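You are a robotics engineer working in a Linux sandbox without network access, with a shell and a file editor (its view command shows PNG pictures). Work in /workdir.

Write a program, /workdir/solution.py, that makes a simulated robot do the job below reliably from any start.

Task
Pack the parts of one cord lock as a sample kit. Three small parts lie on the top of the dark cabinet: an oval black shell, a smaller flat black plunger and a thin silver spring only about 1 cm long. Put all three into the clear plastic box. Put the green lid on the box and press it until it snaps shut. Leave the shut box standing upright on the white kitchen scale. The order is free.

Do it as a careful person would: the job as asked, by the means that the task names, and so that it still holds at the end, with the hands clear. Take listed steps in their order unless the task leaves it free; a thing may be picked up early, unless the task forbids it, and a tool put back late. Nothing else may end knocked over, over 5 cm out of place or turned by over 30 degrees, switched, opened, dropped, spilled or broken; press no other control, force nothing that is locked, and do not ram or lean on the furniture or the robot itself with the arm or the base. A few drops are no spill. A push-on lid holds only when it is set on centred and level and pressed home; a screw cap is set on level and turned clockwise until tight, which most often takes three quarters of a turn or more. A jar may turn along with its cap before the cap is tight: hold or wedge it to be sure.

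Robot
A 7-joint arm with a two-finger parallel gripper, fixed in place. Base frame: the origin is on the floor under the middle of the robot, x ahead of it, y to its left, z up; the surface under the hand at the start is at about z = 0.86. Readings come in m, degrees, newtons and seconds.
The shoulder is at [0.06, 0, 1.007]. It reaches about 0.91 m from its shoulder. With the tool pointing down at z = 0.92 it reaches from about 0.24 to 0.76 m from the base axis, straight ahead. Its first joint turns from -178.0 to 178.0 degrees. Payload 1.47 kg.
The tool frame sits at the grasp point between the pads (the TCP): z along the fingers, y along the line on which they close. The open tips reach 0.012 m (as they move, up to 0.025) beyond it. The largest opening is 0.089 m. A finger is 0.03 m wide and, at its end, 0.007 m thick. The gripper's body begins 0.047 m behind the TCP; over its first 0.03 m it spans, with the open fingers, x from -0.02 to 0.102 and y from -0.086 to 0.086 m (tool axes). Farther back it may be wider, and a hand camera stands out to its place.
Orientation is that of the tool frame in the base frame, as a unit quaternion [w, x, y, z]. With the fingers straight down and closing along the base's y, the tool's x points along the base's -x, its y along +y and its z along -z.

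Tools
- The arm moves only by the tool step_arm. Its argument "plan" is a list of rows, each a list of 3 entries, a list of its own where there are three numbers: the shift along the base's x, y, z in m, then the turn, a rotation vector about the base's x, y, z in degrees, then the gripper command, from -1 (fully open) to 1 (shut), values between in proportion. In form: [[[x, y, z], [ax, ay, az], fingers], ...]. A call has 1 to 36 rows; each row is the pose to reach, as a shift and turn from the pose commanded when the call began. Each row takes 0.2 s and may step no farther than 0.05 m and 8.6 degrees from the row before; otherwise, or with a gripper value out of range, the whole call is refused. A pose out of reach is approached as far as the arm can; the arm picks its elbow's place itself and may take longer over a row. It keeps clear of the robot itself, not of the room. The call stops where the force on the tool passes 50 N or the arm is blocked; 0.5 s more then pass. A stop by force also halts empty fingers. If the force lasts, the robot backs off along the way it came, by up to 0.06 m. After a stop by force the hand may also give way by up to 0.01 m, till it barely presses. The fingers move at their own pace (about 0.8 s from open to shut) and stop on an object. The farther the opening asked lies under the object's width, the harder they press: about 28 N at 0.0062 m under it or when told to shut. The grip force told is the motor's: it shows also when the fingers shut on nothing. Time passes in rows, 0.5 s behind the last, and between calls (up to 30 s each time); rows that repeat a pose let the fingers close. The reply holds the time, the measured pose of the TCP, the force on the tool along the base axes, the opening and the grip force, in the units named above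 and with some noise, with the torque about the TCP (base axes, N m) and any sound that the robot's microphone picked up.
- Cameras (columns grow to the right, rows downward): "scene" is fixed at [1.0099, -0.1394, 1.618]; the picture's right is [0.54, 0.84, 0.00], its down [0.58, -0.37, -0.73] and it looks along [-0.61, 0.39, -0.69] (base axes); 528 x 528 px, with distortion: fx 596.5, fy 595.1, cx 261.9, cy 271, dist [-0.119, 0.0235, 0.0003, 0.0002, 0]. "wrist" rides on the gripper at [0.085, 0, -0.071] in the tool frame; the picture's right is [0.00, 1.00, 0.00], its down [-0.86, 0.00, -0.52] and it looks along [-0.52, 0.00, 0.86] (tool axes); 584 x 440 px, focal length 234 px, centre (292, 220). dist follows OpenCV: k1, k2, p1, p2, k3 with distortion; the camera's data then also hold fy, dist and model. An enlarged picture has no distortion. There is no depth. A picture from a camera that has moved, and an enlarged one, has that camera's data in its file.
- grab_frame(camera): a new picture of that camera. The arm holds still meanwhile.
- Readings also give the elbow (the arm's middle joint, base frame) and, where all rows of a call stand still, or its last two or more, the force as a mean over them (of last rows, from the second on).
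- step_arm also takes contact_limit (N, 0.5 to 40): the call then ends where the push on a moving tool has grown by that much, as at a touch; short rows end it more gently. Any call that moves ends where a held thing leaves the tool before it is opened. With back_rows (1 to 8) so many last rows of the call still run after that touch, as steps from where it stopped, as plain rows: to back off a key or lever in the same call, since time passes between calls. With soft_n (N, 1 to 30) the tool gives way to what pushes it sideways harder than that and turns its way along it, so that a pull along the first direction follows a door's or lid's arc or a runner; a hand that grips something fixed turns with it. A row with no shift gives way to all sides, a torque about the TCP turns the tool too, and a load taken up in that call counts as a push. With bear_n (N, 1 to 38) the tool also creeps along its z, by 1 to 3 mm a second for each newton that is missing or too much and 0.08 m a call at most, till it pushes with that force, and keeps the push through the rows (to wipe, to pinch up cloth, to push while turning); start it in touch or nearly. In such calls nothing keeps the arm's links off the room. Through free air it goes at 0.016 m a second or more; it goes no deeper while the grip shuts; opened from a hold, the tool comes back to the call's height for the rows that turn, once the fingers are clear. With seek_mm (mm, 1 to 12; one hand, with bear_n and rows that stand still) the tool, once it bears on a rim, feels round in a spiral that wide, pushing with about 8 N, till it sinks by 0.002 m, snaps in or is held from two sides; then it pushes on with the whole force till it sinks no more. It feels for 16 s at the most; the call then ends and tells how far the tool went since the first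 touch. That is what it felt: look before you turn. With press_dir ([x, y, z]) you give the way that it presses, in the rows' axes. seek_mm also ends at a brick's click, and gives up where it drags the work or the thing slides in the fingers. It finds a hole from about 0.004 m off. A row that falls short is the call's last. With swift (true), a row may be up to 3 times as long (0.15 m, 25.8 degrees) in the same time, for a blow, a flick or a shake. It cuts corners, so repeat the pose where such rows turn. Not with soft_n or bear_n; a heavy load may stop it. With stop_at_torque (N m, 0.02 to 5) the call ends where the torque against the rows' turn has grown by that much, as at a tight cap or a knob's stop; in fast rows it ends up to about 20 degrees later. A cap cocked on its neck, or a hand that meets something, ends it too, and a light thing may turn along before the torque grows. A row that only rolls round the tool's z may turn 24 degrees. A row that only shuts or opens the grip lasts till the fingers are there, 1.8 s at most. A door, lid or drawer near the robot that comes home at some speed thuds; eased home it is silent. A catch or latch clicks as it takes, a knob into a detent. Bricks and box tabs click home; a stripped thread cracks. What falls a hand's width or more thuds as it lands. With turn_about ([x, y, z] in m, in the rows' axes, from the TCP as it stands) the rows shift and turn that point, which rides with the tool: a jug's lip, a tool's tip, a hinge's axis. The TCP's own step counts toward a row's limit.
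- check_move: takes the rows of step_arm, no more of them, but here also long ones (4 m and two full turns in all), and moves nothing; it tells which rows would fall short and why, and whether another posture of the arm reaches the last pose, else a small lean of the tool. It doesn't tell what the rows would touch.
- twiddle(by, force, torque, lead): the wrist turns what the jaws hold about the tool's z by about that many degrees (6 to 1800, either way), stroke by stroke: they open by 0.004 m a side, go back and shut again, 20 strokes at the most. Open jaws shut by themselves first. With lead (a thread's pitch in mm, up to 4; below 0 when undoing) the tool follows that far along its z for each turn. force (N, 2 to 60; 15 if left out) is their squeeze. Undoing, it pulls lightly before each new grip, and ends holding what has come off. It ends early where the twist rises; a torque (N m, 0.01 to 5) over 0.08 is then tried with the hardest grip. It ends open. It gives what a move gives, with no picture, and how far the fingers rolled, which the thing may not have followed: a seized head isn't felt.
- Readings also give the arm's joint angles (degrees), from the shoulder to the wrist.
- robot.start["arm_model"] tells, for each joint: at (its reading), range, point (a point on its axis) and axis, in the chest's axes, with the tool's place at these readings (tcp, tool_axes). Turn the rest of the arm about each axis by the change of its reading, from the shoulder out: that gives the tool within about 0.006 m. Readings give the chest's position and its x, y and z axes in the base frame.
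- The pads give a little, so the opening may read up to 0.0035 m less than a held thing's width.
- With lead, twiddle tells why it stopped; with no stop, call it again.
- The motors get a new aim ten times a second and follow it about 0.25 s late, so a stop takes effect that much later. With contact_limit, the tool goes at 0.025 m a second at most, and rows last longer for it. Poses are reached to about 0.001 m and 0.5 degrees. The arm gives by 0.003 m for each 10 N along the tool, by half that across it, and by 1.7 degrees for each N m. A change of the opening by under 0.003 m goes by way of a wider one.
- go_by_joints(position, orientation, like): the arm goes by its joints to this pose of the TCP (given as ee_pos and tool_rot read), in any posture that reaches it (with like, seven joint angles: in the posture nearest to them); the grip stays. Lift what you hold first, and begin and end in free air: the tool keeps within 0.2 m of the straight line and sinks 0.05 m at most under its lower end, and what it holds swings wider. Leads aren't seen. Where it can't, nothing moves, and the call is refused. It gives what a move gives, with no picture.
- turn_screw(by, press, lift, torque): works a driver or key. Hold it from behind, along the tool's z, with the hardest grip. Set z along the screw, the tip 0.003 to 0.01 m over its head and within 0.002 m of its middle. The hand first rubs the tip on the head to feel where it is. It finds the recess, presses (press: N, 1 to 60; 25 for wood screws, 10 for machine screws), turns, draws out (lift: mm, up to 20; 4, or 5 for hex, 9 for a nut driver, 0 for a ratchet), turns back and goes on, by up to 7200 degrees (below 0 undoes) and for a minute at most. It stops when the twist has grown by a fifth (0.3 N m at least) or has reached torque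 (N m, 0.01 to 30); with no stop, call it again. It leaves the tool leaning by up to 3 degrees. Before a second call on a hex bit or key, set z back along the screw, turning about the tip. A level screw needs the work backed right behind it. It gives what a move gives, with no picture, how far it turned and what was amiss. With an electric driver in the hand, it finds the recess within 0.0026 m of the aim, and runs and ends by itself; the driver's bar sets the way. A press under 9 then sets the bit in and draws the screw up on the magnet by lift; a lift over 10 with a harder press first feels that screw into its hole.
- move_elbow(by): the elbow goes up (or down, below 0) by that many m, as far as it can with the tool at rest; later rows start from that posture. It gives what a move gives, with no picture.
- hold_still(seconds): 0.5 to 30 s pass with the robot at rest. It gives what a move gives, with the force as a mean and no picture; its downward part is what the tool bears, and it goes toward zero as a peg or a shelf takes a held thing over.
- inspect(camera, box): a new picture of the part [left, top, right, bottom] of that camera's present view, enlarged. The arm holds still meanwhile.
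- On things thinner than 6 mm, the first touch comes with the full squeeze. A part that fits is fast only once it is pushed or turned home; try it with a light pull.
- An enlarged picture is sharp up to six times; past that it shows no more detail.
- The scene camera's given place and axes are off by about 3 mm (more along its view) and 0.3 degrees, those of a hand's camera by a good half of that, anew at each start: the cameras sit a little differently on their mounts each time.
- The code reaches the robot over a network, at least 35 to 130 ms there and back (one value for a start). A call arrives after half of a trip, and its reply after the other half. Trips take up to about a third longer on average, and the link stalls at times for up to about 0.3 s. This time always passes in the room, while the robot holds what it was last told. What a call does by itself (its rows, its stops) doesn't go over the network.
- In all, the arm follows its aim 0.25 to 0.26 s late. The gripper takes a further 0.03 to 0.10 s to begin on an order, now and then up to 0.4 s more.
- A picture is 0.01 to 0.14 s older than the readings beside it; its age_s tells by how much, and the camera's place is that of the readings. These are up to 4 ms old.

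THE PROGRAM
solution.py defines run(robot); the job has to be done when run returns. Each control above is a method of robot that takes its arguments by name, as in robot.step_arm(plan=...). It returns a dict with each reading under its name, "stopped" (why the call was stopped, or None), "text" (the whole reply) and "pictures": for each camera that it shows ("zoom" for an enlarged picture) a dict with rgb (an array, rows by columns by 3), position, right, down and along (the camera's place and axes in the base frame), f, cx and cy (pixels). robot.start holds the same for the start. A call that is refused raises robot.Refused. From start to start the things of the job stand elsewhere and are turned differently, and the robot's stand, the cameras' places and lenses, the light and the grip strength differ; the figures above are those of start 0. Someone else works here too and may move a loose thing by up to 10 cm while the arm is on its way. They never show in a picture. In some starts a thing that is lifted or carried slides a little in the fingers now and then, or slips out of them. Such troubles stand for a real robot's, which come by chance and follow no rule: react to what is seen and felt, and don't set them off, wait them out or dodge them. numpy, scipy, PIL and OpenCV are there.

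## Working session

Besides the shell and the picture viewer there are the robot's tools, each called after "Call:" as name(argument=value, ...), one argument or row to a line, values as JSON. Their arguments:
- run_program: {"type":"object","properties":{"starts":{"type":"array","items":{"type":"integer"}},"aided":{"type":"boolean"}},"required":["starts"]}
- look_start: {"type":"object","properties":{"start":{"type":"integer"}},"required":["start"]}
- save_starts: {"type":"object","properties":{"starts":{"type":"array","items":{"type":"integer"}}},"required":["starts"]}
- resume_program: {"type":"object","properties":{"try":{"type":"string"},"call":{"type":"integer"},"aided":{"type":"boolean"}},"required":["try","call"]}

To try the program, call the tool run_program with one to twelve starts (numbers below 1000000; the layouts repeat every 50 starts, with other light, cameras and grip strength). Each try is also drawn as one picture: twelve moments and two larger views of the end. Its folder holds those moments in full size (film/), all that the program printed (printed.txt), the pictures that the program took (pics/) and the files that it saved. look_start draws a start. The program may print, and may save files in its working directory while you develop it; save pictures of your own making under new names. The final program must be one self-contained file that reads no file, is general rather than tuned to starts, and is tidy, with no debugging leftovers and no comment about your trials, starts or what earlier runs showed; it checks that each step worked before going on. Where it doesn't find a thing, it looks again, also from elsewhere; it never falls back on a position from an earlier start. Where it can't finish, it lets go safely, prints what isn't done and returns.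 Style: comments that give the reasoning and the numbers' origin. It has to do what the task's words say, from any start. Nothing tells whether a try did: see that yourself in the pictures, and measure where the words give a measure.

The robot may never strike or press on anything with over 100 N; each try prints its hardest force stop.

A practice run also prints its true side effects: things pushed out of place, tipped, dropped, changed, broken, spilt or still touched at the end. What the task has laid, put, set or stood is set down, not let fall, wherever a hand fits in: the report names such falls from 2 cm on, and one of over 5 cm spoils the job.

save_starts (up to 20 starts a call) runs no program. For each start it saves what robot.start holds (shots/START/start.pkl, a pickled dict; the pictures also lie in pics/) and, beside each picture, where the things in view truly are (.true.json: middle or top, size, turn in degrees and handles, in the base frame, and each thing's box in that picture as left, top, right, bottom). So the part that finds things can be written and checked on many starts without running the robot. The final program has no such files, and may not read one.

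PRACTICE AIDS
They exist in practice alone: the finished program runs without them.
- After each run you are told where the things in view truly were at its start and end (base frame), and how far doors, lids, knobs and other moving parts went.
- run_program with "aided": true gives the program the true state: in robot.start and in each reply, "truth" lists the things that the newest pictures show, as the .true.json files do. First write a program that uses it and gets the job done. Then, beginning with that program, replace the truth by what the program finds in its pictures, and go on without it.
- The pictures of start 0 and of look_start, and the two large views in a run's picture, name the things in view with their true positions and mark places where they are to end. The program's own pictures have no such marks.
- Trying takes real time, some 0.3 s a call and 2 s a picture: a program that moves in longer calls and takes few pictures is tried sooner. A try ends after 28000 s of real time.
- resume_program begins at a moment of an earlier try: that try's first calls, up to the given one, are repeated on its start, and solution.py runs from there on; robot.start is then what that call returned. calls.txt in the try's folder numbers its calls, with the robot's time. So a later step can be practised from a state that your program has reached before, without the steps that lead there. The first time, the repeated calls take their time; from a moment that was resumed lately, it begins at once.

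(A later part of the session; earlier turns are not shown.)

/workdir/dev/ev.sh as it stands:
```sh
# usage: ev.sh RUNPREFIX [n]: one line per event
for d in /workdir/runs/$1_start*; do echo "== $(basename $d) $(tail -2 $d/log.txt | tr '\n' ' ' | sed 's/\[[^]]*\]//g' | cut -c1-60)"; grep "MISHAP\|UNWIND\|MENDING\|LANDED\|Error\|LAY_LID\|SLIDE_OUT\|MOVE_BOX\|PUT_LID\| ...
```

Call:
run_program(
  starts=[26,27,28,29,30,31,32,33,34,35,36,37],
  aided=true,
)

```text
start 26: the program ran to its end; ended at 330 s after 142 calls; force stops 0; side effects: none; picture: runs/069_start26/film.png
truly, at the start (base frame, m): cord lock shell middle [0.293, 0.364, 0.863], turned 21.0 degrees; spare lidded box middle [0.587, 0.558, 0.89], turned -94.0 degrees; cord lock plunger middle [0.356, 0.338, 0.862], turned -77.0 degrees; kitchen scale pan top [0.289, 0.558, 0.878], turned 0.0 degrees; lid middle [0.599, 0.25, 0.878], turned 90.0 degrees
truly, at the end (base frame, m): spare lidded box middle [0.291, 0.537, 0.908], turned 180.0 degrees; lid middle [0.291, 0.537, 0.937], turned 0.0 degrees; kitchen scale tare button middle [0.344, 0.454, 0.879], slid to -0.0 (shut 0.0, open 0.002); kitchen scale middle [0.289, 0.54, 0.869], turned 0.0 degrees
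truly, parts that move: kitchen scale tare button slides from 0 (shut) to 2 (open) mm: -0 at the start, -0 to -0 on the way, -0 at the end; left cabinet drawer slides from 0 (shut) to 320 (open) mm: 0 at the start, 0 to 0 on the way, 0 at the end; middle cabinet drawer slides from 0 (shut) to 320 (open) mm: 0 at the start, 0 to 0 on the way, 0 at the end
Done: the three parts are in the shut box, which stands on the scale.

start 27: the program ran to its end; ended at 286 s after 119 calls; force stops 0; side effects: none; picture: runs/069_start27/film.png
truly, at the start (base frame, m): cord lock shell middle [0.506, 0.232, 0.863], turned -139.0 degrees; spare lidded box middle [0.407, 0.337, 0.89], turned -178.0 degrees; cord lock plunger middle [0.394, 0.224, 0.862], turned -80.0 degrees; kitchen scale pan top [0.27, 0.558, 0.878], turned 0.0 degrees; kitchen scale tare button middle [0.325, 0.454, 0.879], slid to -0.0 (shut 0.0, open 0.002); kitchen scale middle [0.27, 0.54, 0.869], turned 0.0 degrees; lid middle [0.58, 0.25, 0.878], turned 90.0 degrees; left cabinet drawer middle [0.376, 0.332, 0.735], slid to 0.0 (shut 0.0, open 0.32)
truly, at the end (base frame, m): spare lidded box middle [0.273, 0.54, 0.908], turned -180.0 degrees; lid middle [0.273, 0.54, 0.937], turned 0.0 degrees; kitchen scale tare button middle [0.325, 0.454, 0.879], slid to -0.0 (shut 0.0, open 0.002); kitchen scale middle [0.27, 0.54, 0.869], turned 0.0 degrees
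truly, parts that move: kitchen scale tare button slides from 0 (shut) to 2 (open) mm: -0 at the start, -0 to -0 on the way, -0 at the end; left cabinet drawer slides from 0 (shut) to 320 (open) mm: 0 at the start, 0 to 0 on the way, 0 at the end; middle cabinet drawer slides from 0 (shut) to 320 (open) mm: 0 at the start, 0 to 0 on the way, 0 at the end
Done: the three parts are in the shut box, which stands on the scale.

start 28: the program ran to its end; ended at 284 s after 122 calls; force stops 0; side effects: none; picture: runs/069_start28/film.png
truly, at the start (base frame, m): cord lock shell middle [0.487, 0.275, 0.863], turned 18.0 degrees; spare lidded box middle [0.572, 0.509, 0.89], turned -136.0 degrees; cord lock plunger middle [0.253, 0.282, 0.862], turned -15.0 degrees; kitchen scale pan top [0.269, 0.508, 0.878], turned 0.0 degrees; kitchen scale tare button middle [0.324, 0.404, 0.879], slid to -0.0 (shut 0.0, open 0.002); kitchen scale middle [0.269, 0.49, 0.869], turned 0.0 degrees; lid middle [0.579, 0.2, 0.878], turned 90.0 degrees
truly, at the end (base frame, m): lid middle [0.271, 0.497, 0.939], turned 0.0 degrees; kitchen scale tare button middle [0.324, 0.404, 0.879], slid to -0.0 (shut 0.0, open 0.002); kitchen scale middle [0.269, 0.49, 0.869], turned 0.0 degrees
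truly, parts that move: kitchen scale tare button slides from 0 (shut) to 2 (open) mm: -0 at the start, -0 to -0 on the way, -0 at the end; left cabinet drawer slides from 0 (shut) to 320 (open) mm: 0 at the start, 0 to 0 on the way, 0 at the end; middle cabinet drawer slides from 0 (shut) to 320 (open) mm: 0 at the start, 0 to 0 on the way, 0 at the end
Done: the three parts are in the shut box, which stands on the scale.

start 29: the program ran to its end; ended at 465 s after 212 calls; force stops 0; side effects: none; picture: runs/069_start29/film.png
truly, at the start (base frame, m): cord lock shell middle [0.431, 0.142, 0.863], turned -86.0 degrees; spare lidded box middle [0.641, 0.152, 0.89], turned -51.0 degrees; cord lock plunger middle [0.351, 0.262, 0.862], turned 100.0 degrees; kitchen scale pan top [0.479, 0.522, 0.878], turned -45.0 degrees; lid middle [0.48, 0.085, 0.878], turned 45.0 degrees
truly, at the end (base frame, m): spare lidded box middle [0.457, 0.502, 0.908], turned -45.0 degrees; lid middle [0.457, 0.502, 0.939], turned 135.0 degrees; kitchen scale tare button middle [0.444, 0.41, 0.879], slid to -0.0 (shut 0.0, open 0.002); kitchen scale middle [0.466, 0.51, 0.869], turned -45.0 degrees; left cabinet drawer middle [0.289, 0.393, 0.735], slid to 0.0 (shut 0.0, open 0.32)
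truly, parts that move: kitchen scale tare button slides from 0 (shut) to 2 (open) mm: -0 at the start, -0 to -0 on the way, -0 at the end; left cabinet drawer slides from 0 (shut) to 320 (open) mm: 0 at the start, 0 to 0 on the way, 0 at the end; right cabinet drawer slides from 0 (shut) to 320 (open) mm: 0 at the start, 0 to 0 on the way, 0 at the end; middle cabinet drawer slides from 0 (shut) to 320 (open) mm: 0 at the start, 0 to 0 on the way, 0 at the end
Done: the three parts are in the shut box, which stands on the scale.

start 30: the program ran to its end; ended at 324 s after 143 calls; force stops 0; side effects: none; picture: runs/069_start30/film.png
truly, at the start (base frame, m): cord lock shell middle [0.662, 0.361, 0.863], turned -155.0 degrees; spare lidded box middle [0.504, 0.56, 0.89], turned -42.0 degrees; cord lock plunger middle [0.285, 0.399, 0.862], turned -24.0 degrees; kitchen scale pan top [0.27, 0.589, 0.878], turned 0.0 degrees; kitchen scale tare button middle [0.325, 0.485, 0.879], slid to -0.0 (shut 0.0, open 0.002); kitchen scale middle [0.27, 0.571, 0.869], turned 0.0 degrees
truly, at the end (base frame, m): cord lock shell middle [0.293, 0.571, 0.885], turned -90.0 degrees; spare lidded box middle [0.269, 0.573, 0.908], turned 0.0 degrees; lid middle [0.269, 0.573, 0.939], turned 0.0 degrees; kitchen scale tare button middle [0.325, 0.485, 0.879], slid to -0.0 (shut 0.0, open 0.002); kitchen scale middle [0.27, 0.571, 0.869], turned 0.0 degrees; left cabinet drawer middle [0.326, 0.383, 0.735], slid to 0.0 (shut 0.0, open 0.32)
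truly, parts that move: kitchen scale tare button slides from 0 (shut) to 2 (open) mm: -0 at the start, -0 to -0 on the way, -0 at the end; left cabinet drawer slides from 0 (shut) to 320 (open) mm: 0 at the start, 0 to 0 on the way, 0 at the end; middle cabinet drawer slides from 0 (shut) to 320 (open) mm: 0 at the start, 0 to 0 on the way, 0 at the end; right cabinet drawer slides from 0 (shut) to 320 (open) mm: 0 at the start, 0 to 0 on the way, 0 at the end
Done: the three parts are in the shut box, which stands on the scale.

start 31: the program ran to its end; ended at 687 s after 311 calls; force stops 0; side effects: none; picture: runs/069_start31/film.png
truly, at the start (base frame, m): cord lock shell middle [0.308, 0.234, 0.863], turned 43.0 degrees; spare lidded box middle [0.658, 0.223, 0.89], turned 77.0 degrees; cord lock plunger middle [0.224, 0.489, 0.862], turned 82.0 degrees; kitchen scale pan top [0.469, 0.532, 0.878], turned -45.0 degrees; lid middle [0.47, 0.095, 0.878], turned 45.0 degrees
truly, at the end (base frame, m): spare lidded box middle [0.453, 0.523, 0.908], turned -45.0 degrees; lid middle [0.453, 0.523, 0.939], turned 135.0 degrees; kitchen scale tare button middle [0.434, 0.42, 0.879], slid to -0.0 (shut 0.0, open 0.002); kitchen scale middle [0.456, 0.52, 0.869], turned -45.0 degrees; left cabinet drawer middle [0.289, 0.393, 0.735], slid to 0.0 (shut 0.0, open 0.32)
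truly, parts that move: kitchen scale tare button slides from 0 (shut) to 2 (open) mm: -0 at the start, -0 to -0 on the way, -0 at the end; left cabinet drawer slides from 0 (shut) to 320 (open) mm: 0 at the start, 0 to 0 on the way, 0 at the end; middle cabinet drawer slides from 0 (shut) to 320 (open) mm: 0 at the start, 0 to 0 on the way, 0 at the end; right cabinet drawer slides from 0 (shut) to 320 (open) mm: 0 at the start, 0 to 0 on the way, 0 at the end
Done: the three parts are in the shut box, which stands on the scale.

start 32: the program ran to its end; ended at 297 s after 124 calls; force stops 0; side effects: none; picture: runs/069_start32/film.png
truly, at the start (base frame, m): cord lock shell middle [0.54, 0.159, 0.863], turned 18.0 degrees; spare lidded box middle [0.61, 0.454, 0.89], turned -160.0 degrees; cord lock plunger middle [0.596, 0.32, 0.862], turned -87.0 degrees; kitchen scale pan top [0.397, 0.508, 0.878], turned 0.0 degrees; kitchen scale tare button middle [0.452, 0.404, 0.879], slid to -0.0 (shut 0.0, open 0.002)
truly, at the end (base frame, m): spare lidded box middle [0.396, 0.485, 0.908], turned 0.0 degrees; lid middle [0.396, 0.485, 0.937], turned 0.0 degrees; kitchen scale middle [0.397, 0.49, 0.869], turned 0.0 degrees; kitchen scale tare button middle [0.452, 0.404, 0.879], slid to -0.0 (shut 0.0, open 0.002)
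truly, parts that move: kitchen scale tare button slides from 0 (shut) to 2 (open) mm: -0 at the start, -0 to -0 on the way, -0 at the end; middle cabinet drawer slides from 0 (shut) to 320 (open) mm: 0 at the start, 0 to 0 on the way, 0 at the end; right cabinet drawer slides from 0 (shut) to 320 (open) mm: 0 at the start, 0 to 0 on the way, 0 at the end
Done: the three parts are in the shut box, which stands on the scale.

start 33: the program ran to its end; ended at 287 s after 119 calls; force stops 0; side effects: none; picture: runs/069_start33/film.png
truly, at the start (base frame, m): cord lock shell middle [0.487, 0.21, 0.863], turned 76.0 degrees; spare lidded box middle [0.482, 0.558, 0.89], turned 114.0 degrees; cord lock plunger middle [0.391, 0.316, 0.862], turned -107.0 degrees; kitchen scale pan top [0.29, 0.558, 0.878], turned 0.0 degrees; kitchen scale middle [0.29, 0.54, 0.869], turned 0.0 degrees; kitchen scale tare button middle [0.345, 0.454, 0.879], slid to -0.0 (shut 0.0, open 0.002)
truly, at the end (base frame, m): spare lidded box middle [0.292, 0.532, 0.908], turned 179.0 degrees; lid middle [0.292, 0.532, 0.937], turned -1.0 degrees; kitchen scale tare button middle [0.345, 0.454, 0.879], slid to -0.0 (shut 0.0, open 0.002); kitchen scale middle [0.29, 0.54, 0.869], turned 0.0 degrees
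truly, parts that move: kitchen scale tare button slides from 0 (shut) to 2 (open) mm: -0 at the start, -0 to -0 on the way, -0 at the end; left cabinet drawer slides from 0 (shut) to 320 (open) mm: 0 at the start, 0 to 0 on the way, 0 at the end; middle cabinet drawer slides from 0 (shut) to 320 (open) mm: 0 at the start, 0 to 0 on the way, 0 at the end
Done: the three parts are in the shut box, which stands on the scale.

start 34: the program ran to its end; ended at 281 s after 125 calls; force stops 0; side effects: none; picture: runs/069_start34/film.png
truly, at the start (base frame, m): cord lock shell middle [0.523, 0.481, 0.863], turned 45.0 degrees; spare lidded box middle [0.601, 0.586, 0.89], turned 88.0 degrees; cord lock plunger middle [0.291, 0.326, 0.862], turned -41.0 degrees; kitchen scale pan top [0.397, 0.558, 0.878], turned 0.0 degrees
truly, at the end (base frame, m): spare lidded box middle [0.4, 0.543, 0.908], turned -179.0 degrees; lid middle [0.399, 0.543, 0.939], turned -179.0 degrees; kitchen scale tare button middle [0.452, 0.454, 0.879], slid to -0.0 (shut 0.0, open 0.002); kitchen scale middle [0.397, 0.54, 0.869], turned 0.0 degrees; left cabinet drawer middle [0.376, 0.332, 0.735], slid to 0.0 (shut 0.0, open 0.32)
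truly, parts that move: kitchen scale tare button slides from 0 (shut) to 2 (open) mm: -0 at the start, -0 to -0 on the way, -0 at the end; left cabinet drawer slides from 0 (shut) to 320 (open) mm: 0 at the start, 0 to 0 on the way, 0 at the end; middle cabinet drawer slides from 0 (shut) to 320 (open) mm: 0 at the start, 0 to 0 on the way, 0 at the end; right cabinet drawer slides from 0 (shut) to 320 (open) mm: 0 at the start, 0 to 0 on the way, 0 at the end
Done: the three parts are in the shut box, which stands on the scale.

start 35: the program ran to its end; ended at 698 s after 390 calls; force stops 0; side effects: none; picture: runs/069_start35/film.png
truly, at the start (base frame, m): cord lock shell middle [0.339, 0.279, 0.863], turned -151.0 degrees; spare lidded box middle [0.442, 0.239, 0.89], turned 88.0 degrees; cord lock plunger middle [0.531, 0.385, 0.862], turned -86.0 degrees; kitchen scale pan top [0.278, 0.508, 0.878], turned 0.0 degrees; kitchen scale middle [0.278, 0.49, 0.869], turned 0.0 degrees; kitchen scale tare button middle [0.333, 0.404, 0.879], slid to -0.0 (shut 0.0, open 0.002)
truly, at the end (base frame, m): cord lock shell middle [0.256, 0.484, 0.885], turned 98.0 degrees; spare lidded box middle [0.275, 0.49, 0.908], turned 1.0 degrees; cord lock plunger middle [0.305, 0.489, 0.884], turned 92.0 degrees; kitchen scale pan top [0.278, 0.508, 0.878], turned 0.0 degrees; kitchen scale tare button middle [0.333, 0.404, 0.879], slid to -0.0 (shut 0.0, open 0.002); kitchen scale middle [0.278, 0.49, 0.869], turned 0.0 degrees; left cabinet drawer middle [0.376, 0.283, 0.735], slid to 0.0 (shut 0.0, open 0.32); lid middle [0.451, 0.486, 0.878], turned 0.0 degrees
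truly, parts that move: kitchen scale tare button slides from 0 (shut) to 2 (open) mm: -0 at the start, -0 to -0 on the way, -0 at the end; left cabinet drawer slides from 0 (shut) to 320 (open) mm: 0 at the start, 0 to 0 on the way, 0 at the end; middle cabinet drawer slides from 0 (shut) to 320 (open) mm: 0 at the start, 0 to 0 on the way, 0 at the end
Not done: the lid is not shut.

start 36: the program ran to its end; ended at 335 s after 156 calls; force stops 0; side effects: none; picture: runs/069_start36/film.png
truly, at the start (base frame, m): cord lock shell middle [0.374, 0.191, 0.863], turned 70.0 degrees; spare lidded box middle [0.626, 0.273, 0.89], turned 104.0 degrees; cord lock plunger middle [0.367, 0.166, 0.862], turned 118.0 degrees; kitchen scale pan top [0.448, 0.508, 0.878], turned 0.0 degrees
truly, at the end (base frame, m): spare lidded box middle [0.449, 0.491, 0.908], turned 180.0 degrees; lid middle [0.449, 0.491, 0.937], turned 0.0 degrees; kitchen scale middle [0.448, 0.49, 0.869], turned 0.0 degrees; kitchen scale tare button middle [0.503, 0.404, 0.879], slid to -0.0 (shut 0.0, open 0.002); left cabinet drawer middle [0.426, 0.283, 0.735], slid to 0.0 (shut 0.0, open 0.32)
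truly, parts that move: kitchen scale tare button slides from 0 (shut) to 2 (open) mm: -0 at the start, -0 to -0 on the way, -0 at the end; left cabinet drawer slides from 0 (shut) to 320 (open) mm: 0 at the start, 0 to 0 on the way, 0 at the end; middle cabinet drawer slides from 0 (shut) to 320 (open) mm: 0 at the start, 0 to 0 on the way, 0 at the end; right cabinet drawer slides from 0 (shut) to 320 (open) mm: 0 at the start, 0 to 0 on the way, 0 at the end
Done: the three parts are in the shut box, which stands on the scale.

start 37: the program ran to its end; ended at 502 s after 244 calls; force stops 0; side effects: none; picture: runs/069_start37/film.png
truly, at the start (base frame, m): cord lock shell middle [0.569, -0.183, 0.863], turned 83.0 degrees; spare lidded box middle [0.828, 0.032, 0.89], turned -175.0 degrees; kitchen scale pan top [0.71, 0.187, 0.878], turned -45.0 degrees
truly, at the end (base frame, m): spare lidded box middle [0.699, 0.172, 0.908], turned 135.0 degrees; lid middle [0.699, 0.172, 0.937], turned -45.0 degrees; kitchen scale tare button middle [0.675, 0.074, 0.879], slid to -0.0 (shut 0.0, open 0.002); kitchen scale middle [0.697, 0.174, 0.869], turned -45.0 degrees
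truly, parts that move: kitchen scale tare button slides from 0 (shut) to 2 (open) mm: -0 at the start, -0 to -0 on the way, -0 at the end; left cabinet drawer slides from 0 (shut) to 320 (open) mm: 0 at the start, 0 to 0 on the way, 0 at the end; middle cabinet drawer slides from 0 (shut) to 320 (open) mm: 0 at the start, 0 to 0 on the way, 0 at the end; right cabinet drawer slides from 0 (shut) to 320 (open) mm: 0 at the start, 0 to 0 on the way, 0 at the end
Done: the three parts are in the shut box, which stands on the scale.
```

```bash
cd /workdir/dev && bash ev.sh 069 600; grep -v "match\|JOINTS" ../runs/069_start35/log.txt | awk -F'[][ ]+' '$2>=150' | cut -c1-190 | head -120
```

```text
== 069_start26  PRINT Done: the three parts are in the shut box, which stan
25 MOVE_BOX ; 106 PUT_LID ; 107 ! row 12: slip; (+2 repeats)
== 069_start27  PRINT Done: the three parts are in the shut box, which stan
23 MOVE_BOX ; 104 PUT_LID ; (+1 repeats)
== 069_start28  PRINT Done: the three parts are in the shut box, which stan
27 MOVE_BOX ; 107 PUT_LID ; (+1 repeats)
== 069_start29  PRINT Done: the three parts are in the shut box, which stan
25 MOVE_BOX ; 105 PUT_LID ; 119 ! nohold lid; 123 ASIDE ; 159 PUT_LID ; 160 ! row 20: slip; 179 ! row 7: slip; (+5 repeats)
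== 069_start30  PRINT Done: the three parts are in the shut box, which stan
29 MOVE_BOX ; 109 PUT_LID ; 110 ! row 20: slip; (+2 repeats)
== 069_start31  PRINT Done: the three parts are in the shut box, which stan
29 MOVE_BOX ; 195 PUT_LID ; 199 ! nohold lid; 203 ASIDE ; 211 ! row 5: slip; 295 PUT_LID ; (+1 repeats)
== 069_start32  PRINT Done: the three parts are in the shut box, which stan
29 MOVE_BOX ; 109 PUT_LID ; (+1 repeats)
== 069_start33  PRINT Done: the three parts are in the shut box, which stan
23 MOVE_BOX ; 29 ! row 16: slip; 102 PUT_LID ; (+1 repeats)
== 069_start34  PRINT Done: the three parts are in the shut box, which stan
33 MOVE_BOX ; 35 ! the box has been moved; 110 PUT_LID ; (+1 repeats)
== 069_start35  PRINT Not done: the lid is not shut.  END real 694 
31 MOVE_BOX ; 111 PUT_LID ; 112 ! row 17: slip; 154 ! the box was not found; (+7 repeats)
== 069_start36  PRINT Done: the three parts are in the shut box, which stan
56 ! row 17: slip; 116 MOVE_BOX ; 141 PUT_LID ; 
== 069_start37  PRINT Done: the three parts are in the shut box, which stan
65 MOVE_BOX ; 176 ASIDE ; 229 PUT_LID ; (+1 repeats)
[150 321.8]   refine box 0.73 (0.2934,0.4924,0.9379) h1.5 162.0x90.0  err along 18.4 across 2.0 yaw 0.5 tilt 0 z [0.878, 0.939]
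[154 329.1]   refine box 0.42 (0.2696,0.2213,0.9247) h89.7 162.0x90.0  err along -268.7 across 4.1 yaw -1.3 tilt 0 z [0.878, 0.939]
[154 329.1] MISHAP the box was not found
[154 329.1] LET_GO 
[155 330.5]   grip 0.0885 -> 0.0889
[158 334.8]   refine box 0.56 (0.2554,0.4904,0.9379) h1.2 162.0x90.0  err along -19.6 across 0.8 yaw 0.2 tilt 0 z [0.878, 0.939]
[160 336.5]   refine box 0.70 (0.2623,0.4906,0.9397) h1.4 162.0x90.0  err along -12.7 across 0.9 yaw 0.4 tilt 0 z [0.878, 0.939]
[164 343.4]   refine box 0.55 (0.2559,0.4904,0.9379) h1.2 162.0x90.0  err along -19.1 across 0.9 yaw 0.2 tilt 0 z [0.878, 0.939]
[168 349.3]   refine box 0.65 (0.2913,0.4913,0.9371) h-178.7 162.0x90.0  err along -16.3 across -1.0 yaw 0.3 tilt 0 z [0.878, 0.939]
[170 351.2]   refine box 0.94 (0.2725,0.4908,0.9378) h1.3 162.0x90.0  err along -2.5 across 0.9 yaw 0.3 tilt 0 z [0.878, 0.939]
[170 351.2]   CHECK scale
[170 351.2]   refine scale 0.52 (0.2800,0.4919,0.8918) h90.1 220.0x170.0  err along 1.9 across -2.0 yaw 0.1 tilt 0 z [0.86, 0.878]
[172 353.6] contents {'spring', 'shell', 'plunger'}
[172 353.6] FETCH_LID 
[174 357.1]   refine box 0.69 (0.2630,0.4915,0.9383) h1.3 162.0x90.0  err along -12.0 across 1.8 yaw 0.3 tilt 0 z [0.878, 0.939]
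[176 358.8]   refine box 0.67 (0.2686,0.4917,0.9391) h1.3 162.0x90.0  err along -6.4 across 1.8 yaw 0.3 tilt 0 z [0.878, 0.939]
[180 366.4]   refine box 0.69 (0.2638,0.4916,0.9376) h1.3 162.0x90.0  err along -11.2 across 1.8 yaw 0.3 tilt 0 z [0.878, 0.939]
[188 381.6]   refine box 0.74 (0.2934,0.4923,0.9385) h1.4 162.0x90.0  err along 18.4 across 1.9 yaw 0.4 tilt 0 z [0.878, 0.939]
[192 389.0]   refine box 0.39 (0.2688,0.2201,0.9219) h89.6 162.0x90.0  err along -269.9 across 4.4 yaw -1.4 tilt 0 z [0.878, 0.939]
[192 389.0] MISHAP the box was not found
[192 389.0] LET_GO 
[193 390.3]   grip 0.0885 -> 0.0889
[196 394.7]   refine box 0.55 (0.2560,0.4904,0.9383) h1.2 162.0x90.0  err along -19.0 across 0.8 yaw 0.2 tilt 0 z [0.878, 0.939]
[198 396.4]   refine box 0.72 (0.2627,0.4906,0.9395) h1.3 162.0x90.0  err along -12.2 across 0.9 yaw 0.3 tilt 0 z [0.878, 0.939]
[202 403.3]   refine box 0.55 (0.2575,0.4904,0.9381) h-178.8 162.0x90.0  err along 17.5 across -0.8 yaw 0.2 tilt 0 z [0.878, 0.939]
[206 409.4]   refine box 0.00 (0.2800,0.2850,0.9200) h0.0 162.0x90.0  err along 5.0 across -205.0 yaw -1.0 tilt 0 z [0.878, 0.939]
[206 409.4]   refine box 0.38 (0.2357,0.3542,0.9489) h91.9 162.0x90.0  err along -134.5 across 43.8 yaw 0.9 tilt 0 z [0.878, 0.939]
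[208 411.3]   refine box 0.33 (0.2246,0.3657,0.9140) h-0.6 162.0x90.0  err along -49.1 across -124.8 yaw -1.6 tilt 0 z [0.878, 0.939]
[208 411.3]   refine box 0.32 (0.2505,0.3553,0.9469) h95.7 162.0x90.0  err along -131.6 across 37.8 yaw 4.7 tilt 0 z [0.878, 0.939]
[212 418.4]   refine box 0.44 (0.2695,0.2193,0.9283) h89.6 162.0x90.0  err along -270.7 across 3.6 yaw -1.4 tilt 0 z [0.878, 0.939]
[216 425.4]   refine box 0.68 (0.2924,0.4914,0.9370) h1.2 162.0x90.0  err along 17.4 across 1.1 yaw 0.2 tilt 0 z [0.878, 0.939]
[218 427.1]   refine box 0.98 (0.2728,0.4908,0.9372) h1.3 162.0x90.0  err along -2.2 across 0.9 yaw 0.3 tilt 0 z [0.878, 0.939]
[218 427.1]   CHECK scale
[218 427.1]   refine scale 0.55 (0.2790,0.4904,0.8881) h90.2 220.0x170.0  err along 0.4 across -1.0 yaw 0.2 tilt 0 z [0.86, 0.878]
[220 429.5] contents {'spring', 'shell', 'plunger'}
[220 429.5] FETCH_LID 
[222 432.8]   refine box 0.67 (0.2629,0.4914,0.9387) h1.2 162.0x90.0  err along -12.1 across 1.7 yaw 0.2 tilt 0 z [0.878, 0.939]
[224 434.5]   refine box 0.71 (0.2690,0.4917,0.9389) h1.3 162.0x90.0  err along -6.0 across 1.8 yaw 0.3 tilt 0 z [0.878, 0.939]
[228 442.2]   refine box 0.68 (0.2640,0.4920,0.9372) h1.3 162.0x90.0  err along -10.9 across 2.3 yaw 0.3 tilt 0 z [0.878, 0.939]
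[236 456.8]   refine box 0.37 (0.2701,0.2205,0.9234) h89.6 162.0x90.0  err along -269.5 across 3.0 yaw -1.4 tilt 0 z [0.878, 0.939]
[240 464.1]   refine box 0.62 (0.2945,0.4925,0.9343) h1.0 162.0x90.0  err along 19.5 across 2.1 yaw 0.0 tilt 0 z [0.878, 0.939]
[240 464.1] MISHAP the box was not found
[240 464.1] LET_GO 
[241 465.4]   grip 0.0885 -> 0.0889
[244 470.0] cabinet (0.6650,0.3850,0.8600) h0.0 920.0x520.0
[248 475.6] cabinet (0.6650,0.3850,0.8600) h0.2 920.0x520.0
[248 475.6] clutter 0.92 814 [(25, -10), (25, -5), (30, -10), (30, -5), (30, 5), (30, 10), (35, -10), (35, -5), (35, 5), (35, 10), (40, -15), (40, -10), (40, -5), (45, -15), (45, -10), (45, 
[250 479.1]   refine scale 0.73 (0.2775,0.4886,0.8856) h90.2 220.0x170.0  err along -1.4 across 0.5 yaw 0.2 tilt 0 z [0.86, 0.878]
[252 480.8]   refine box 0.54 (0.2573,0.4904,0.9384) h-178.6 162.0x90.0  err along 17.6 across -0.8 yaw 0.4 tilt 0 z [0.878, 0.939]
[254 482.5]   refine box 0.55 (0.2598,0.4905,0.9383) h1.4 162.0x90.0  err along -15.2 across 0.9 yaw 0.4 tilt 0 z [0.878, 0.939]
[258 489.4]   refine box 0.54 (0.2588,0.4905,0.9381) h-178.6 162.0x90.0  err along 16.2 across -0.9 yaw 0.4 tilt 0 z [0.878, 0.939]
[262 495.4]   refine box 0.00 (0.3075,0.2575,0.9200) h6.0 162.0x90.0  err along 8.0 across -234.6 yaw 5.0 tilt 0 z [0.878, 0.939]
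[266 502.6]   refine box 0.68 (0.2931,0.4916,0.9365) h1.4 162.0x90.0  err along 18.1 across 1.2 yaw 0.4 tilt 0 z [0.878, 0.939]
[268 504.6]   refine box 0.91 (0.2728,0.4910,0.9373) h1.3 162.0x90.0  err along -2.1 across 1.0 yaw 0.3 tilt 0 z [0.878, 0.939]
[268 504.6]   CHECK scale
[268 504.6]   refine scale 0.47 (0.2802,0.4921,0.8924) h90.1 220.0x170.0  err along 2.1 across -2.2 yaw 0.1 tilt 0 z [0.86, 0.878]
[270 506.9] contents {'spring', 'shell', 'plunger'}
[270 506.9] FETCH_LID 
[272 510.3]   refine box 0.71 (0.2632,0.4917,0.9382) h1.3 162.0x90.0  err along -11.8 across 2.0 yaw 0.3 tilt 0 z [0.878, 0.939]
[274 512.0]   refine box 0.67 (0.2682,0.4918,0.9394) h1.3 162.0x90.0  err along -6.8 across 1.9 yaw 0.3 tilt 0 z [0.878, 0.939]
[278 519.7]   refine box 0.57 (0.2680,0.4917,0.9389) h1.3 162.0x90.0  err along -7.0 across 1.9 yaw 0.3 tilt 0 z [0.878, 0.939]
[282 527.6]   refine box 0.24 (0.9352,0.3039,0.9229) h4.1 162.0x90.0  err along 645.1 across -233.2 yaw 3.1 tilt 0 z [0.878, 0.939]
[286 535.1]   refine box 0.42 (0.2703,0.2205,0.9223) h89.6 162.0x90.0  err along -269.5 across 2.9 yaw -1.4 tilt 0 z [0.878, 0.939]
[290 542.4]   refine box 0.55 (0.2946,0.4923,0.9345) h1.0 162.0x90.0  err along 19.7 across 1.9 yaw 0.0 tilt 0 z [0.878, 0.939]
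[290 542.4] MISHAP the box was not found
[290 542.4] LET_GO 
[291 543.7]   grip 0.0885 -> 0.0889
[294 548.1]   refine box 0.97 (0.2728,0.4909,0.9371) h1.3 162.0x90.0  err along -2.2 across 0.9 yaw 0.3 tilt 0 z [0.878, 0.939]
[294 548.1]   CHECK scale
[294 548.1]   refine scale 0.50 (0.2799,0.4906,0.8948) h90.1 220.0x170.0  err along 0.6 across -1.9 yaw 0.1 tilt 0 z [0.86, 0.878]
[296 550.3] contents {'spring', 'shell', 'plunger'}
[296 550.3] FETCH_LID 
[298 553.6]   refine box 0.71 (0.2631,0.4917,0.9384) h1.3 162.0x90.0  err along -11.9 across 2.0 yaw 0.3 tilt 0 z [0.878, 0.939]
[300 555.3]   refine box 0.65 (0.2680,0.4917,0.9395) h1.3 162.0x90.0  err along -7.0 across 1.9 yaw 0.3 tilt 0 z [0.878, 0.939]
[304 563.0]   refine box 0.64 (0.2682,0.4918,0.9391) h1.3 162.0x90.0  err along -6.7 across 1.9 yaw 0.3 tilt 0 z [0.878, 0.939]
[308 570.9]   refine box 0.19 (0.9403,0.3038,0.9205) h5.4 162.0x90.0  err along 644.9 across -247.8 yaw 4.4 tilt 0 z [0.878, 0.939]
[312 578.4]   refine box 0.43 (0.2706,0.2201,0.9255) h89.6 162.0x90.0  err along -269.9 across 2.7 yaw -1.4 tilt 0 z [0.878, 0.939]
[316 585.7]   refine box 0.57 (0.2919,0.4924,0.9395) h1.1 162.0x90.0  err along 17.0 across 2.0 yaw 0.1 tilt 0 z [0.878, 0.939]
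[316 585.7] MISHAP the box was not found
[316 585.7] LET_GO 
[317 587.0]   grip 0.0885 -> 0.0889
[320 591.3]   refine box 0.58 (0.2559,0.4903,0.9378) h1.2 162.0x90.0  err along -19.0 across 0.7 yaw 0.2 tilt 0 z [0.878, 0.939]
[322 593.1]   refine box 0.50 (0.2588,0.4904,0.9381) h1.3 162.0x90.0  err along -16.2 across 0.7 yaw 0.3 tilt 0 z [0.878, 0.939]
[326 599.9]   refine box 0.58 (0.2602,0.4907,0.9386) h1.3 162.0x90.0  err along -14.8 across 1.0 yaw 0.3 tilt 0 z [0.878, 0.939]
[330 607.2]   refine box 0.25 (0.9949,0.2724,0.9211) h164.3 162.0x90.0  err along -751.9 across 15.1 yaw -16.7 tilt 0 z [0.878, 0.939]
[332 609.2]   refine box 0.40 (0.9913,0.2935,0.9345) h165.0 162.0x90.0  err along -742.7 across 4.6 yaw -16.0 tilt 0 z [0.878, 0.939]
[336 616.6]   refine box 0.43 (0.2705,0.2218,0.9334) h89.6 162.0x90.0  err along -268.2 across 2.7 yaw -1.4 tilt 0 z [0.878, 0.939]
[340 623.6]   refine box 0.66 (0.2926,0.4915,0.9366) h1.1 162.0x90.0  err along 17.6 across 1.1 yaw 0.1 tilt 0 z [0.878, 0.939]
[340 623.6] MISHAP the box was not found
[340 623.6] LET_GO 
[341 624.9]   grip 0.0885 -> 0.0889
[344 627.9]   refine box 0.58 (0.2562,0.4903,0.9382) h1.3 162.0x90.0  err along -18.8 across 0.8 yaw 0.3 tilt 0 z [0.878, 0.939]
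[346 629.6]   refine box 0.59 (0.2629,0.4905,0.9392) h-178.7 162.0x90.0  err along 12.1 across -0.8 yaw 0.3 tilt 0 z [0.878, 0.939]
[350 636.5]   refine box 0.55 (0.2571,0.4904,0.9385) h-178.8 162.0x90.0  err along 17.8 across -0.8 yaw 0.2 tilt 0 z [0.878, 0.939]
[354 642.4]   refine box 0.00 (0.3100,0.2550,0.9200) h6.0 162.0x90.0  err along 10.2 across -237.4 yaw 5.0 tilt 0 z [0.878, 0.939]
[360 651.4]   refine box 0.91 (0.2730,0.4910,0.9371) h1.5 162.0x90.0  err along -2.0 across 1.1 yaw 0.5 tilt 0 z [0.878, 0.939]
[362 653.3]   refine box 0.95 (0.2730,0.4909,0.9372) h1.3 162.0x90.0  err along -2.0 across 0.9 yaw 0.3 tilt 0 z [0.878, 0.939]
[362 653.3]   CHECK scale
[362 653.3]   refine scale 0.49 (0.2801,0.4907,0.8947) h90.1 220.0x170.0  err along 0.7 across -2.1 yaw 0.1 tilt 0 z [0.86, 0.878]
[364 655.5] contents {'spring', 'shell', 'plunger'}
[364 655.5] FETCH_LID 
[366 658.9]   refine box 0.71 (0.2630,0.4915,0.9384) h1.3 162.0x90.0  err along -11.9 across 1.8 yaw 0.3 tilt 0 z [0.878, 0.939]
[368 660.6]   refine box 0.67 (0.2678,0.4918,0.9400) h1.3 162.0x90.0  err along -7.2 across 2.0 yaw 0.3 tilt 0 z [0.878, 0.939]
[372 668.3]   refine box 0.63 (0.2640,0.4919,0.9372) h1.2 162.0x90.0  err along -10.9 across 2.1 yaw 0.2 tilt 0 z [0.878, 0.939]
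[380 683.9]   refine box 0.61 (0.2954,0.4925,0.9346) h1.2 162.0x90.0  err along 20.4 across 2.1 yaw 0.2 tilt 0 z [0.878, 0.939]
[382 685.9]   refine box 0.42 (0.2946,0.5767,0.9390) h-0.8 162.0x90.0  err along 18.4 across 87.0 yaw -1.8 tilt 0 z [0.878, 0.939]
[384 687.8]   refine box 0.55 (0.2890,0.4927,0.9347) h0.9 162.0x90.0  err along 14.0 across 2.4 yaw -0.1 tilt 0 z [0.878, 0.939]
[388 695.4]   refine box 0.35 (0.2699,0.2207,0.9231) h89.6 162.0x90.0  err along -269.3 across 3.3 yaw -1.4 tilt 0 z [0.878, 0.939]
[388 695.4] MISHAP the box was not found
[388 695.4] LET_GO 
[389 696.7]   grip 0.0885 -> 0.0889
[390 697.9] PRINT Not done: the lid is not shut.
[390 697.9] END real 694
```

```bash
cd /workdir/dev && awk -F'[][ ]+' '$2>=100 && $2<=150' ../runs/069_start35/log.txt | grep -v JOINTS | cut -c1-170 | head -70; ls ../runs/069_start35/pics | grep "^1[2-7].*png" | head -30; cat t_miss.py | head -40
```

```text
[101 239.3] contents {'spring', 'shell', 'plunger'}
[101 239.3] FETCH_LID 
[103 242.8]   match box 0.35 (0.2977,0.3459,0.9200) h168.0 162.0x90.0
[103 242.8]   match box 0.70 (0.2777,0.4934,0.9380) h0.0 162.0x90.0
[103 242.8]   refine box 0.98 (0.2746,0.4919,0.9370) h1.3 162.0x90.0  err along -0.3 across 2.0 yaw 0.3 tilt 0 z [0.878, 0.939]
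[105 246.9]   match lid 0.93 (0.5875,0.2000,0.8840) h90.0 170.0x98.0
[105 246.9]   refine lid 1.00 (0.5864,0.2028,0.8818) h90.1 170.0x98.0  err along 2.8 across 1.6 yaw 0.1 tilt 0 z [0.87, 0.887]
[105 246.9]   match lid 0.70 (0.5800,0.2150,0.9265) h93.0 170.0x98.0
[105 246.9]   refine lid 1.00 (0.5864,0.2028,0.8818) h90.1 170.0x98.0  err along 2.8 across 1.6 yaw 0.1 tilt 0 z [0.87, 0.887]
[105 246.9]   match lid 0.52 (0.5850,0.2300,0.9445) h90.0 170.0x98.0
[105 246.9]   refine lid 0.00 (0.5850,0.2300,0.9445) h90.0 170.0x98.0  err along 30.0 across 3.0 yaw 0.0 tilt 0 z [0.87, 0.887]
[107 250.8]   CHECK lid
[107 250.8]   refine lid 0.86 (0.5853,0.2001,0.8825) h90.1 170.0x98.0  err along 0.1 across 2.7 yaw 0.1 tilt 0 z [0.87, 0.887]
[108 255.5]   feel -0.1 xy err 0.8 at (0.6281,0.2036,0.9079) h89.8 p-0.0 r-0.2 w 0.0301
[110 258.3]   grip 0.0000 -> 0.0121
[111 259.6] PUT_LID 
[112 263.5]   STOP stopped in row 17: the held thing left the tool; the commanded pose is now the measured one
[112 263.5] MISHAP the arm stopped in row 17: the held thing left the tool
[112 263.5] LET_GO 
[112 263.5] MISHAP the fingers do not hold the load
[112 263.5] MISHAP the fingers do not hold the load
[113 264.9]   grip 0.0100 -> 0.01
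[116 268.7]   match lid 0.95 (0.4465,0.4893,0.8840) h0.0 170.0x98.0
[116 268.7]   refine lid 0.98 (0.4485,0.4883,0.8823) h-0.3 170.0x98.0  err along -2.5 across 2.2 yaw -0.3 tilt 0 z [0.87, 0.887]
[116 268.7]   match lid 0.73 (0.4540,0.4793,0.9265) h0.0 170.0x98.0
[116 268.7]   refine lid 1.00 (0.4485,0.4882,0.8824) h-0.3 170.0x98.0  err along -2.5 across 2.2 yaw -0.3 tilt 0 z [0.87, 0.887]
[116 268.7]   match lid 0.61 (0.4440,0.4843,0.9445) h3.0 170.0x98.0
[116 268.7]   refine lid 1.00 (0.4485,0.4882,0.8824) h-0.3 170.0x98.0  err along -2.5 across 2.2 yaw -0.3 tilt 0 z [0.87, 0.887]
[118 271.0]   match lid 0.95 (0.4461,0.4880,0.8840) h0.0 170.0x98.0
[118 271.0]   refine lid 1.00 (0.4484,0.4877,0.8825) h-0.2 170.0x98.0  err along -2.6 across 1.7 yaw -0.2 tilt 0 z [0.87, 0.887]
[118 271.0]   match lid 0.61 (0.4386,0.4905,0.9265) h3.0 170.0x98.0
[118 271.0]   refine lid 1.00 (0.4484,0.4877,0.8825) h-0.3 170.0x98.0  err along -2.6 across 1.7 yaw -0.3 tilt 0 z [0.87, 0.887]
[118 271.0]   match lid 0.54 (0.4636,0.4905,0.9445) h0.0 170.0x98.0
[118 271.0]   refine lid 0.00 (0.4636,0.4905,0.9445) h0.0 170.0x98.0  err along 12.6 across 4.5 yaw 0.0 tilt 0 z [0.87, 0.887]
[120 273.6]   match box 0.24 (0.4271,0.4494,0.9200) h0.0 162.0x90.0
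[120 273.6]   match box 0.53 (0.2546,0.4944,0.9380) h177.0 162.0x90.0
[120 273.6]   refine box 0.55 (0.2589,0.4904,0.9383) h-178.6 162.0x90.0  err along 16.1 across -0.8 yaw 0.4 tilt 0 z [0.878, 0.939]
[122 275.3]   match box 0.24 (0.2685,0.6002,0.9200) h27.0 162.0x90.0
[122 275.3]   match box 0.54 (0.2585,0.4927,0.9380) h177.0 162.0x90.0
[122 275.3]   refine box 0.74 (0.2625,0.4904,0.9399) h-178.6 162.0x90.0  err along 12.5 across -0.7 yaw 0.4 tilt 0 z [0.878, 0.939]
[124 279.4]   match box 0.50 (0.2875,0.2200,0.9200) h90.0 162.0x90.0
[124 279.4]   match box 0.68 (0.2750,0.4925,0.9380) h3.0 162.0x90.0
[126 283.0]   match box 0.26 (0.1850,0.4675,0.9200) h111.0 162.0x90.0
[126 283.0]   match box 0.52 (0.2550,0.4950,0.9380) h177.0 162.0x90.0
[126 283.0]   refine box 0.55 (0.2572,0.4904,0.9380) h-178.8 162.0x90.0  err along 17.7 across -0.8 yaw 0.2 tilt 0 z [0.878, 0.939]
[128 285.7]   match box 0.46 (0.8175,0.4250,0.9200) h9.0 162.0x90.0
[128 285.7]   match box 0.48 (0.3000,0.5325,0.9380) h3.0 162.0x90.0
[130 288.8]   match box 0.23 (0.4300,0.4625,0.9200) h6.0 162.0x90.0
[130 288.8]   match box 0.46 (0.2650,0.4950,0.9380) h0.0 162.0x90.0
[130 288.8]   refine box 0.85 (0.2729,0.4910,0.9368) h1.5 162.0x90.0  err along -2.1 across 1.0 yaw 0.5 tilt 0 z [0.878, 0.939]
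[132 290.8]   match box 0.28 (0.3930,0.4586,0.9200) h96.0 162.0x90.0
[132 290.8]   match box 0.51 (0.2705,0.4911,0.9380) h3.0 162.0x90.0
[132 290.8]   refine box 1.00 (0.2724,0.4906,0.9368) h1.3 162.0x90.0  err along -2.6 across 0.6 yaw 0.3 tilt 0 z [0.878, 0.939]
[132 290.8]   CHECK scale
[132 290.8]   refine scale 0.56 (0.2786,0.4892,0.8913) h90.2 220.0x170.0  err along -0.8 across -0.6 yaw 0.2 tilt 0 z [0.86, 0.878]
[134 292.9] contents {'spring', 'shell', 'plunger'}
[134 292.9] FETCH_LID 
[136 296.3]   match box 0.34 (0.2974,0.3481,0.9200) h168.0 162.0x90.0
[136 296.3]   match box 0.58 (0.2599,0.4931,0.9380) h3.0 162.0x90.0
[136 296.3]   refine box 0.72 (0.2627,0.4916,0.9385) h1.2 162.0x90.0  err along -12.2 across 1.9 yaw 0.2 tilt 0 z [0.878, 0.939]
[138 298.0]   match box 0.33 (0.2985,0.3402,0.9200) h171.0 162.0x90.0
[138 298.0]   match box 0.62 (0.2635,0.4927,0.9380) h3.0 162.0x90.0
[138 298.0]   refine box 0.66 (0.2691,0.4918,0.9384) h1.3 162.0x90.0  err along -5.9 across 2.0 yaw 0.3 tilt 0 z [0.878, 0.939]
[140 301.7]   match box 0.52 (0.2850,0.2200,0.9200) h90.0 162.0x90.0
[140 301.7]   match box 0.69 (0.2750,0.4925,0.9380) h3.0 162.0x90.0
[142 305.6]   match box 0.34 (0.3000,0.3425,0.9200) h171.0 162.0x90.0
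[142 305.6]   match box 0.60 (0.2600,0.4925,0.9380) h0.0 162.0x90.0
[142 305.6]   refine box 0.70 (0.2643,0.4916,0.9371) h1.3 162.0x90.0  err along -10.6 across 1.9 yaw 0.3 tilt 0 z [0.878, 0.939]
[144 309.0]   match box 0.49 (0.9475,0.3125,0.9200) h165.0 162.0x90.0
[144 309.0]   match box 0.47 (0.1875,0.3550,0.9380) h102.0 162.0x90.0
128_zoom.png
130_zoom.png
132_zoom.png
134_zoom.png
137_wrist.png
147_zoom.png
149_zoom.png
151_zoom.png
153_zoom.png
156_wrist.png
158_zoom.png
160_wrist.png
162_zoom.png
164_zoom.png
166_zoom.png
169_zoom.png
171_zoom.png
173_wrist.png
175_zoom.png
177_wrist.png
import sys,re; sys.path.insert(0,'/workdir/dev')
from data import *
ims=[]
for a in sys.argv[1:]:
    r,n=a.split(':'); im=load(logpics(r)[int(n)])['rgb']; cv2.putText(im,a,(5,20),0,.55,(255,0,0),2); ims.append(im)
sheet(ims,3)
```

```bash
cd /workdir/dev && cat data.py; python t_miss.py 069_start35:103 069_start35:120 069_start35:122 069_start35:136 069_start35:138 069_start35:132
```

```text
import json,glob,cv2,numpy as np,os
def load(f):
    d=json.load(open(f[:-4]+'.json')); d['rgb']=cv2.imread(f)[...,::-1].copy(); return d
def pics(run,kind): return [load(f) for f in sorted(glob.glob(f'/workdir/runs/{run}/pics/*_{kind}.png'))]
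def src(*names):
    return ''.join(open(f'/workdir/dev/{n}.py').read() for n in names)
def sheet(ims,cols,out='/workdir/dev/m.png',maxw=1800):
    H=max(i.shape[0] for i in ims);W=max(i.shape[1] for i in ims);o=[]
    for i in ims:
        if i.ndim==2: i=np.dstack([i]*3)
        c=np.zeros((H+2,W+2,3),np.uint8); c[:i.shape[0],:i.shape[1]]=np.clip(i,0,255); o.append(c)
    while len(o)%cols: o.append(o[0]*0)
    s=np.vstack([np.hstack(o[r:r+cols]) for r in range(0,len(o),cols)])
    if s.shape[1]>maxw: f=maxw/s.shape[1]; s=cv2.resize(s,None,fx=f,fy=f,interpolation=cv2.INTER_AREA)
    cv2.imwrite(out,s[...,::-1])
def logpics(run):
    """picture files in the order of the calls that took them, with the wrapper's call number"""
    calls=[l.split() for l in open(f'/workdir/runs/{run}/calls.txt')]
    ns=[int(c[0]) for c in calls if c[-1] in('inspect','grab_frame')]
    fs=[f for f in sorted(glob.glob(f'/workdir/runs/{run}/pics/*.png'),key=lambda f:int(os.path.basename(f).split('_')[0])) if not os.path.basename(f).startswith('000')]
    return dict(zip(ns,fs))
```

View /workdir/dev/m.png

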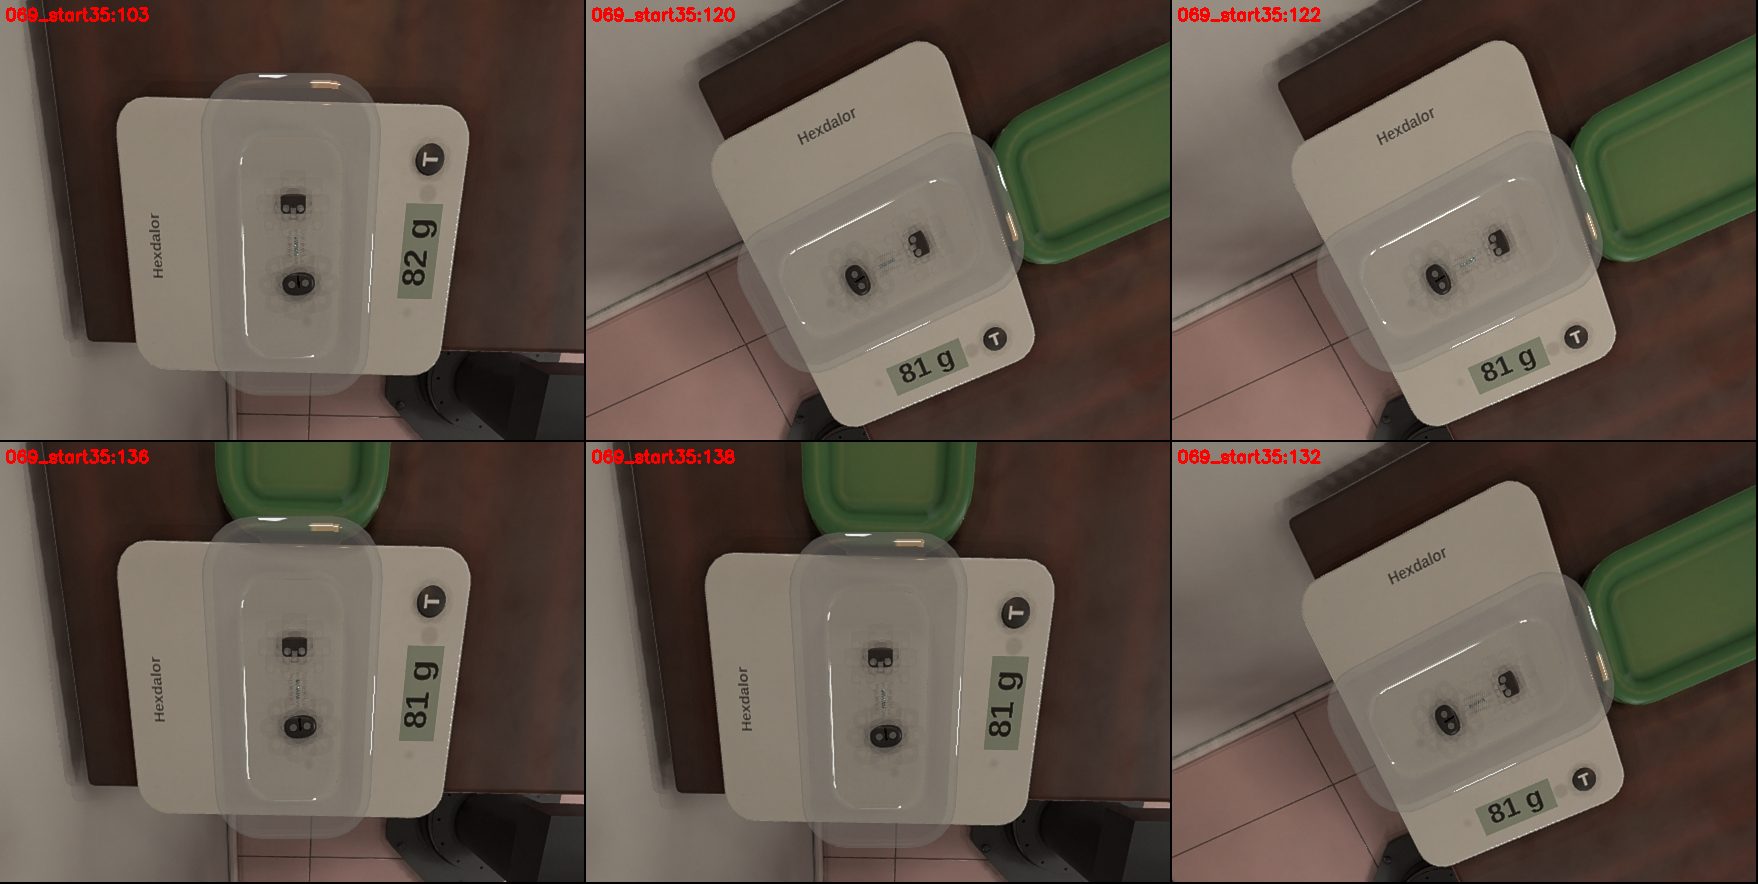

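```bash
cd /workdir/dev && ls t_*.py && grep -l "measure(" t_*.py; sed -n 1,40p $(grep -l "measure(" t_*.py | tail -1); nproc
```

```text
t_box.py
t_box2.py
t_cab.py
t_cab2.py
t_cab3.py
t_cab4.py
t_cab5.py
t_cam.py
t_coil.py
t_dark.py
t_far.py
t_hid.py
t_hue.py
t_hull.py
t_in.py
t_in2.py
t_in3.py
t_in4.py
t_in5.py
t_lay.py
t_meas.py
t_miss.py
t_out.py
t_part.py
t_place.py
t_reach.py
t_ref.py
t_s.py
t_sc.py
t_sc2.py
t_shape.py
t_sp.py
t_sp2.py
t_swing.py
t_touch.py
t_touch2.py
t_meas.py
from t_box import *
class R(Room):
    def __init__(s): s.things={}; s.cabinet=Frame([0,0,0],0,9,9)
import time
res={}
for pre in ('029','028'):
  for d in sorted(glob.glob(f'/workdir/runs/{pre}_start*')):
    run=os.path.basename(d); L=logpics(run); seen={}; room=R()
    for l in open(d+'/log.txt'):
        m=re.search(r'refine (\w+) ([\d.]+) \(([-\d.]+),([-\d.]+),([\d.]+)\) h([-\d.]+).*along ([-\d.]+) across ([-\d.]+) yaw ([-\d.]+) tilt (\d+) z \[([\d.]+), ([\d.]+)',l)
        if not m: continue
        name=m.group(1); s,x,y,z,h,a,c,yaw,tilt,z0,z1=map(float,m.groups()[1:]); n=int(l[1:4]); o={'box':BOX,'lid':LID,'scale':SCALE}[name]
        t=Frame([x,y,z1-0.002],h).world(-a/1000,-c/1000); v=View(load(L[n])); u,w=v.project(t); key=(name,round(z1,2),tilt>2)
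        if 'wrist' in L[n] or not(200<u<384 and 130<w<310) or n in seen.get(key,[]) or len(seen.get(key,[]))>=3: continue
        seen.setdefault(key,[]).append(n); f,good=room.measure(o,v,t)
        res.setdefault(key,[]).append((flat_distance(f.centre,t)*1000,good,f.tilt,o.refine(v,f)[0],o.refine(v,f,True)[1].tilt))
        if not good or flat_distance(f.centre,t)>0.007 or f.tilt>0.1: print(run,n,key,np.round(res[key][-1],2),f.centre[2].round(4))
for k,r in sorted(res.items()): r=np.array(r); print(k,len(r),'err max',r[:,0].max().round(1),'good',r[:,1].mean(),'share',r[:,3].min().round(2),np.median(r[:,3]).round(2),'free tilt',np.median(r[:,4]).round(1),r[:,4].max().round(1))
2
```

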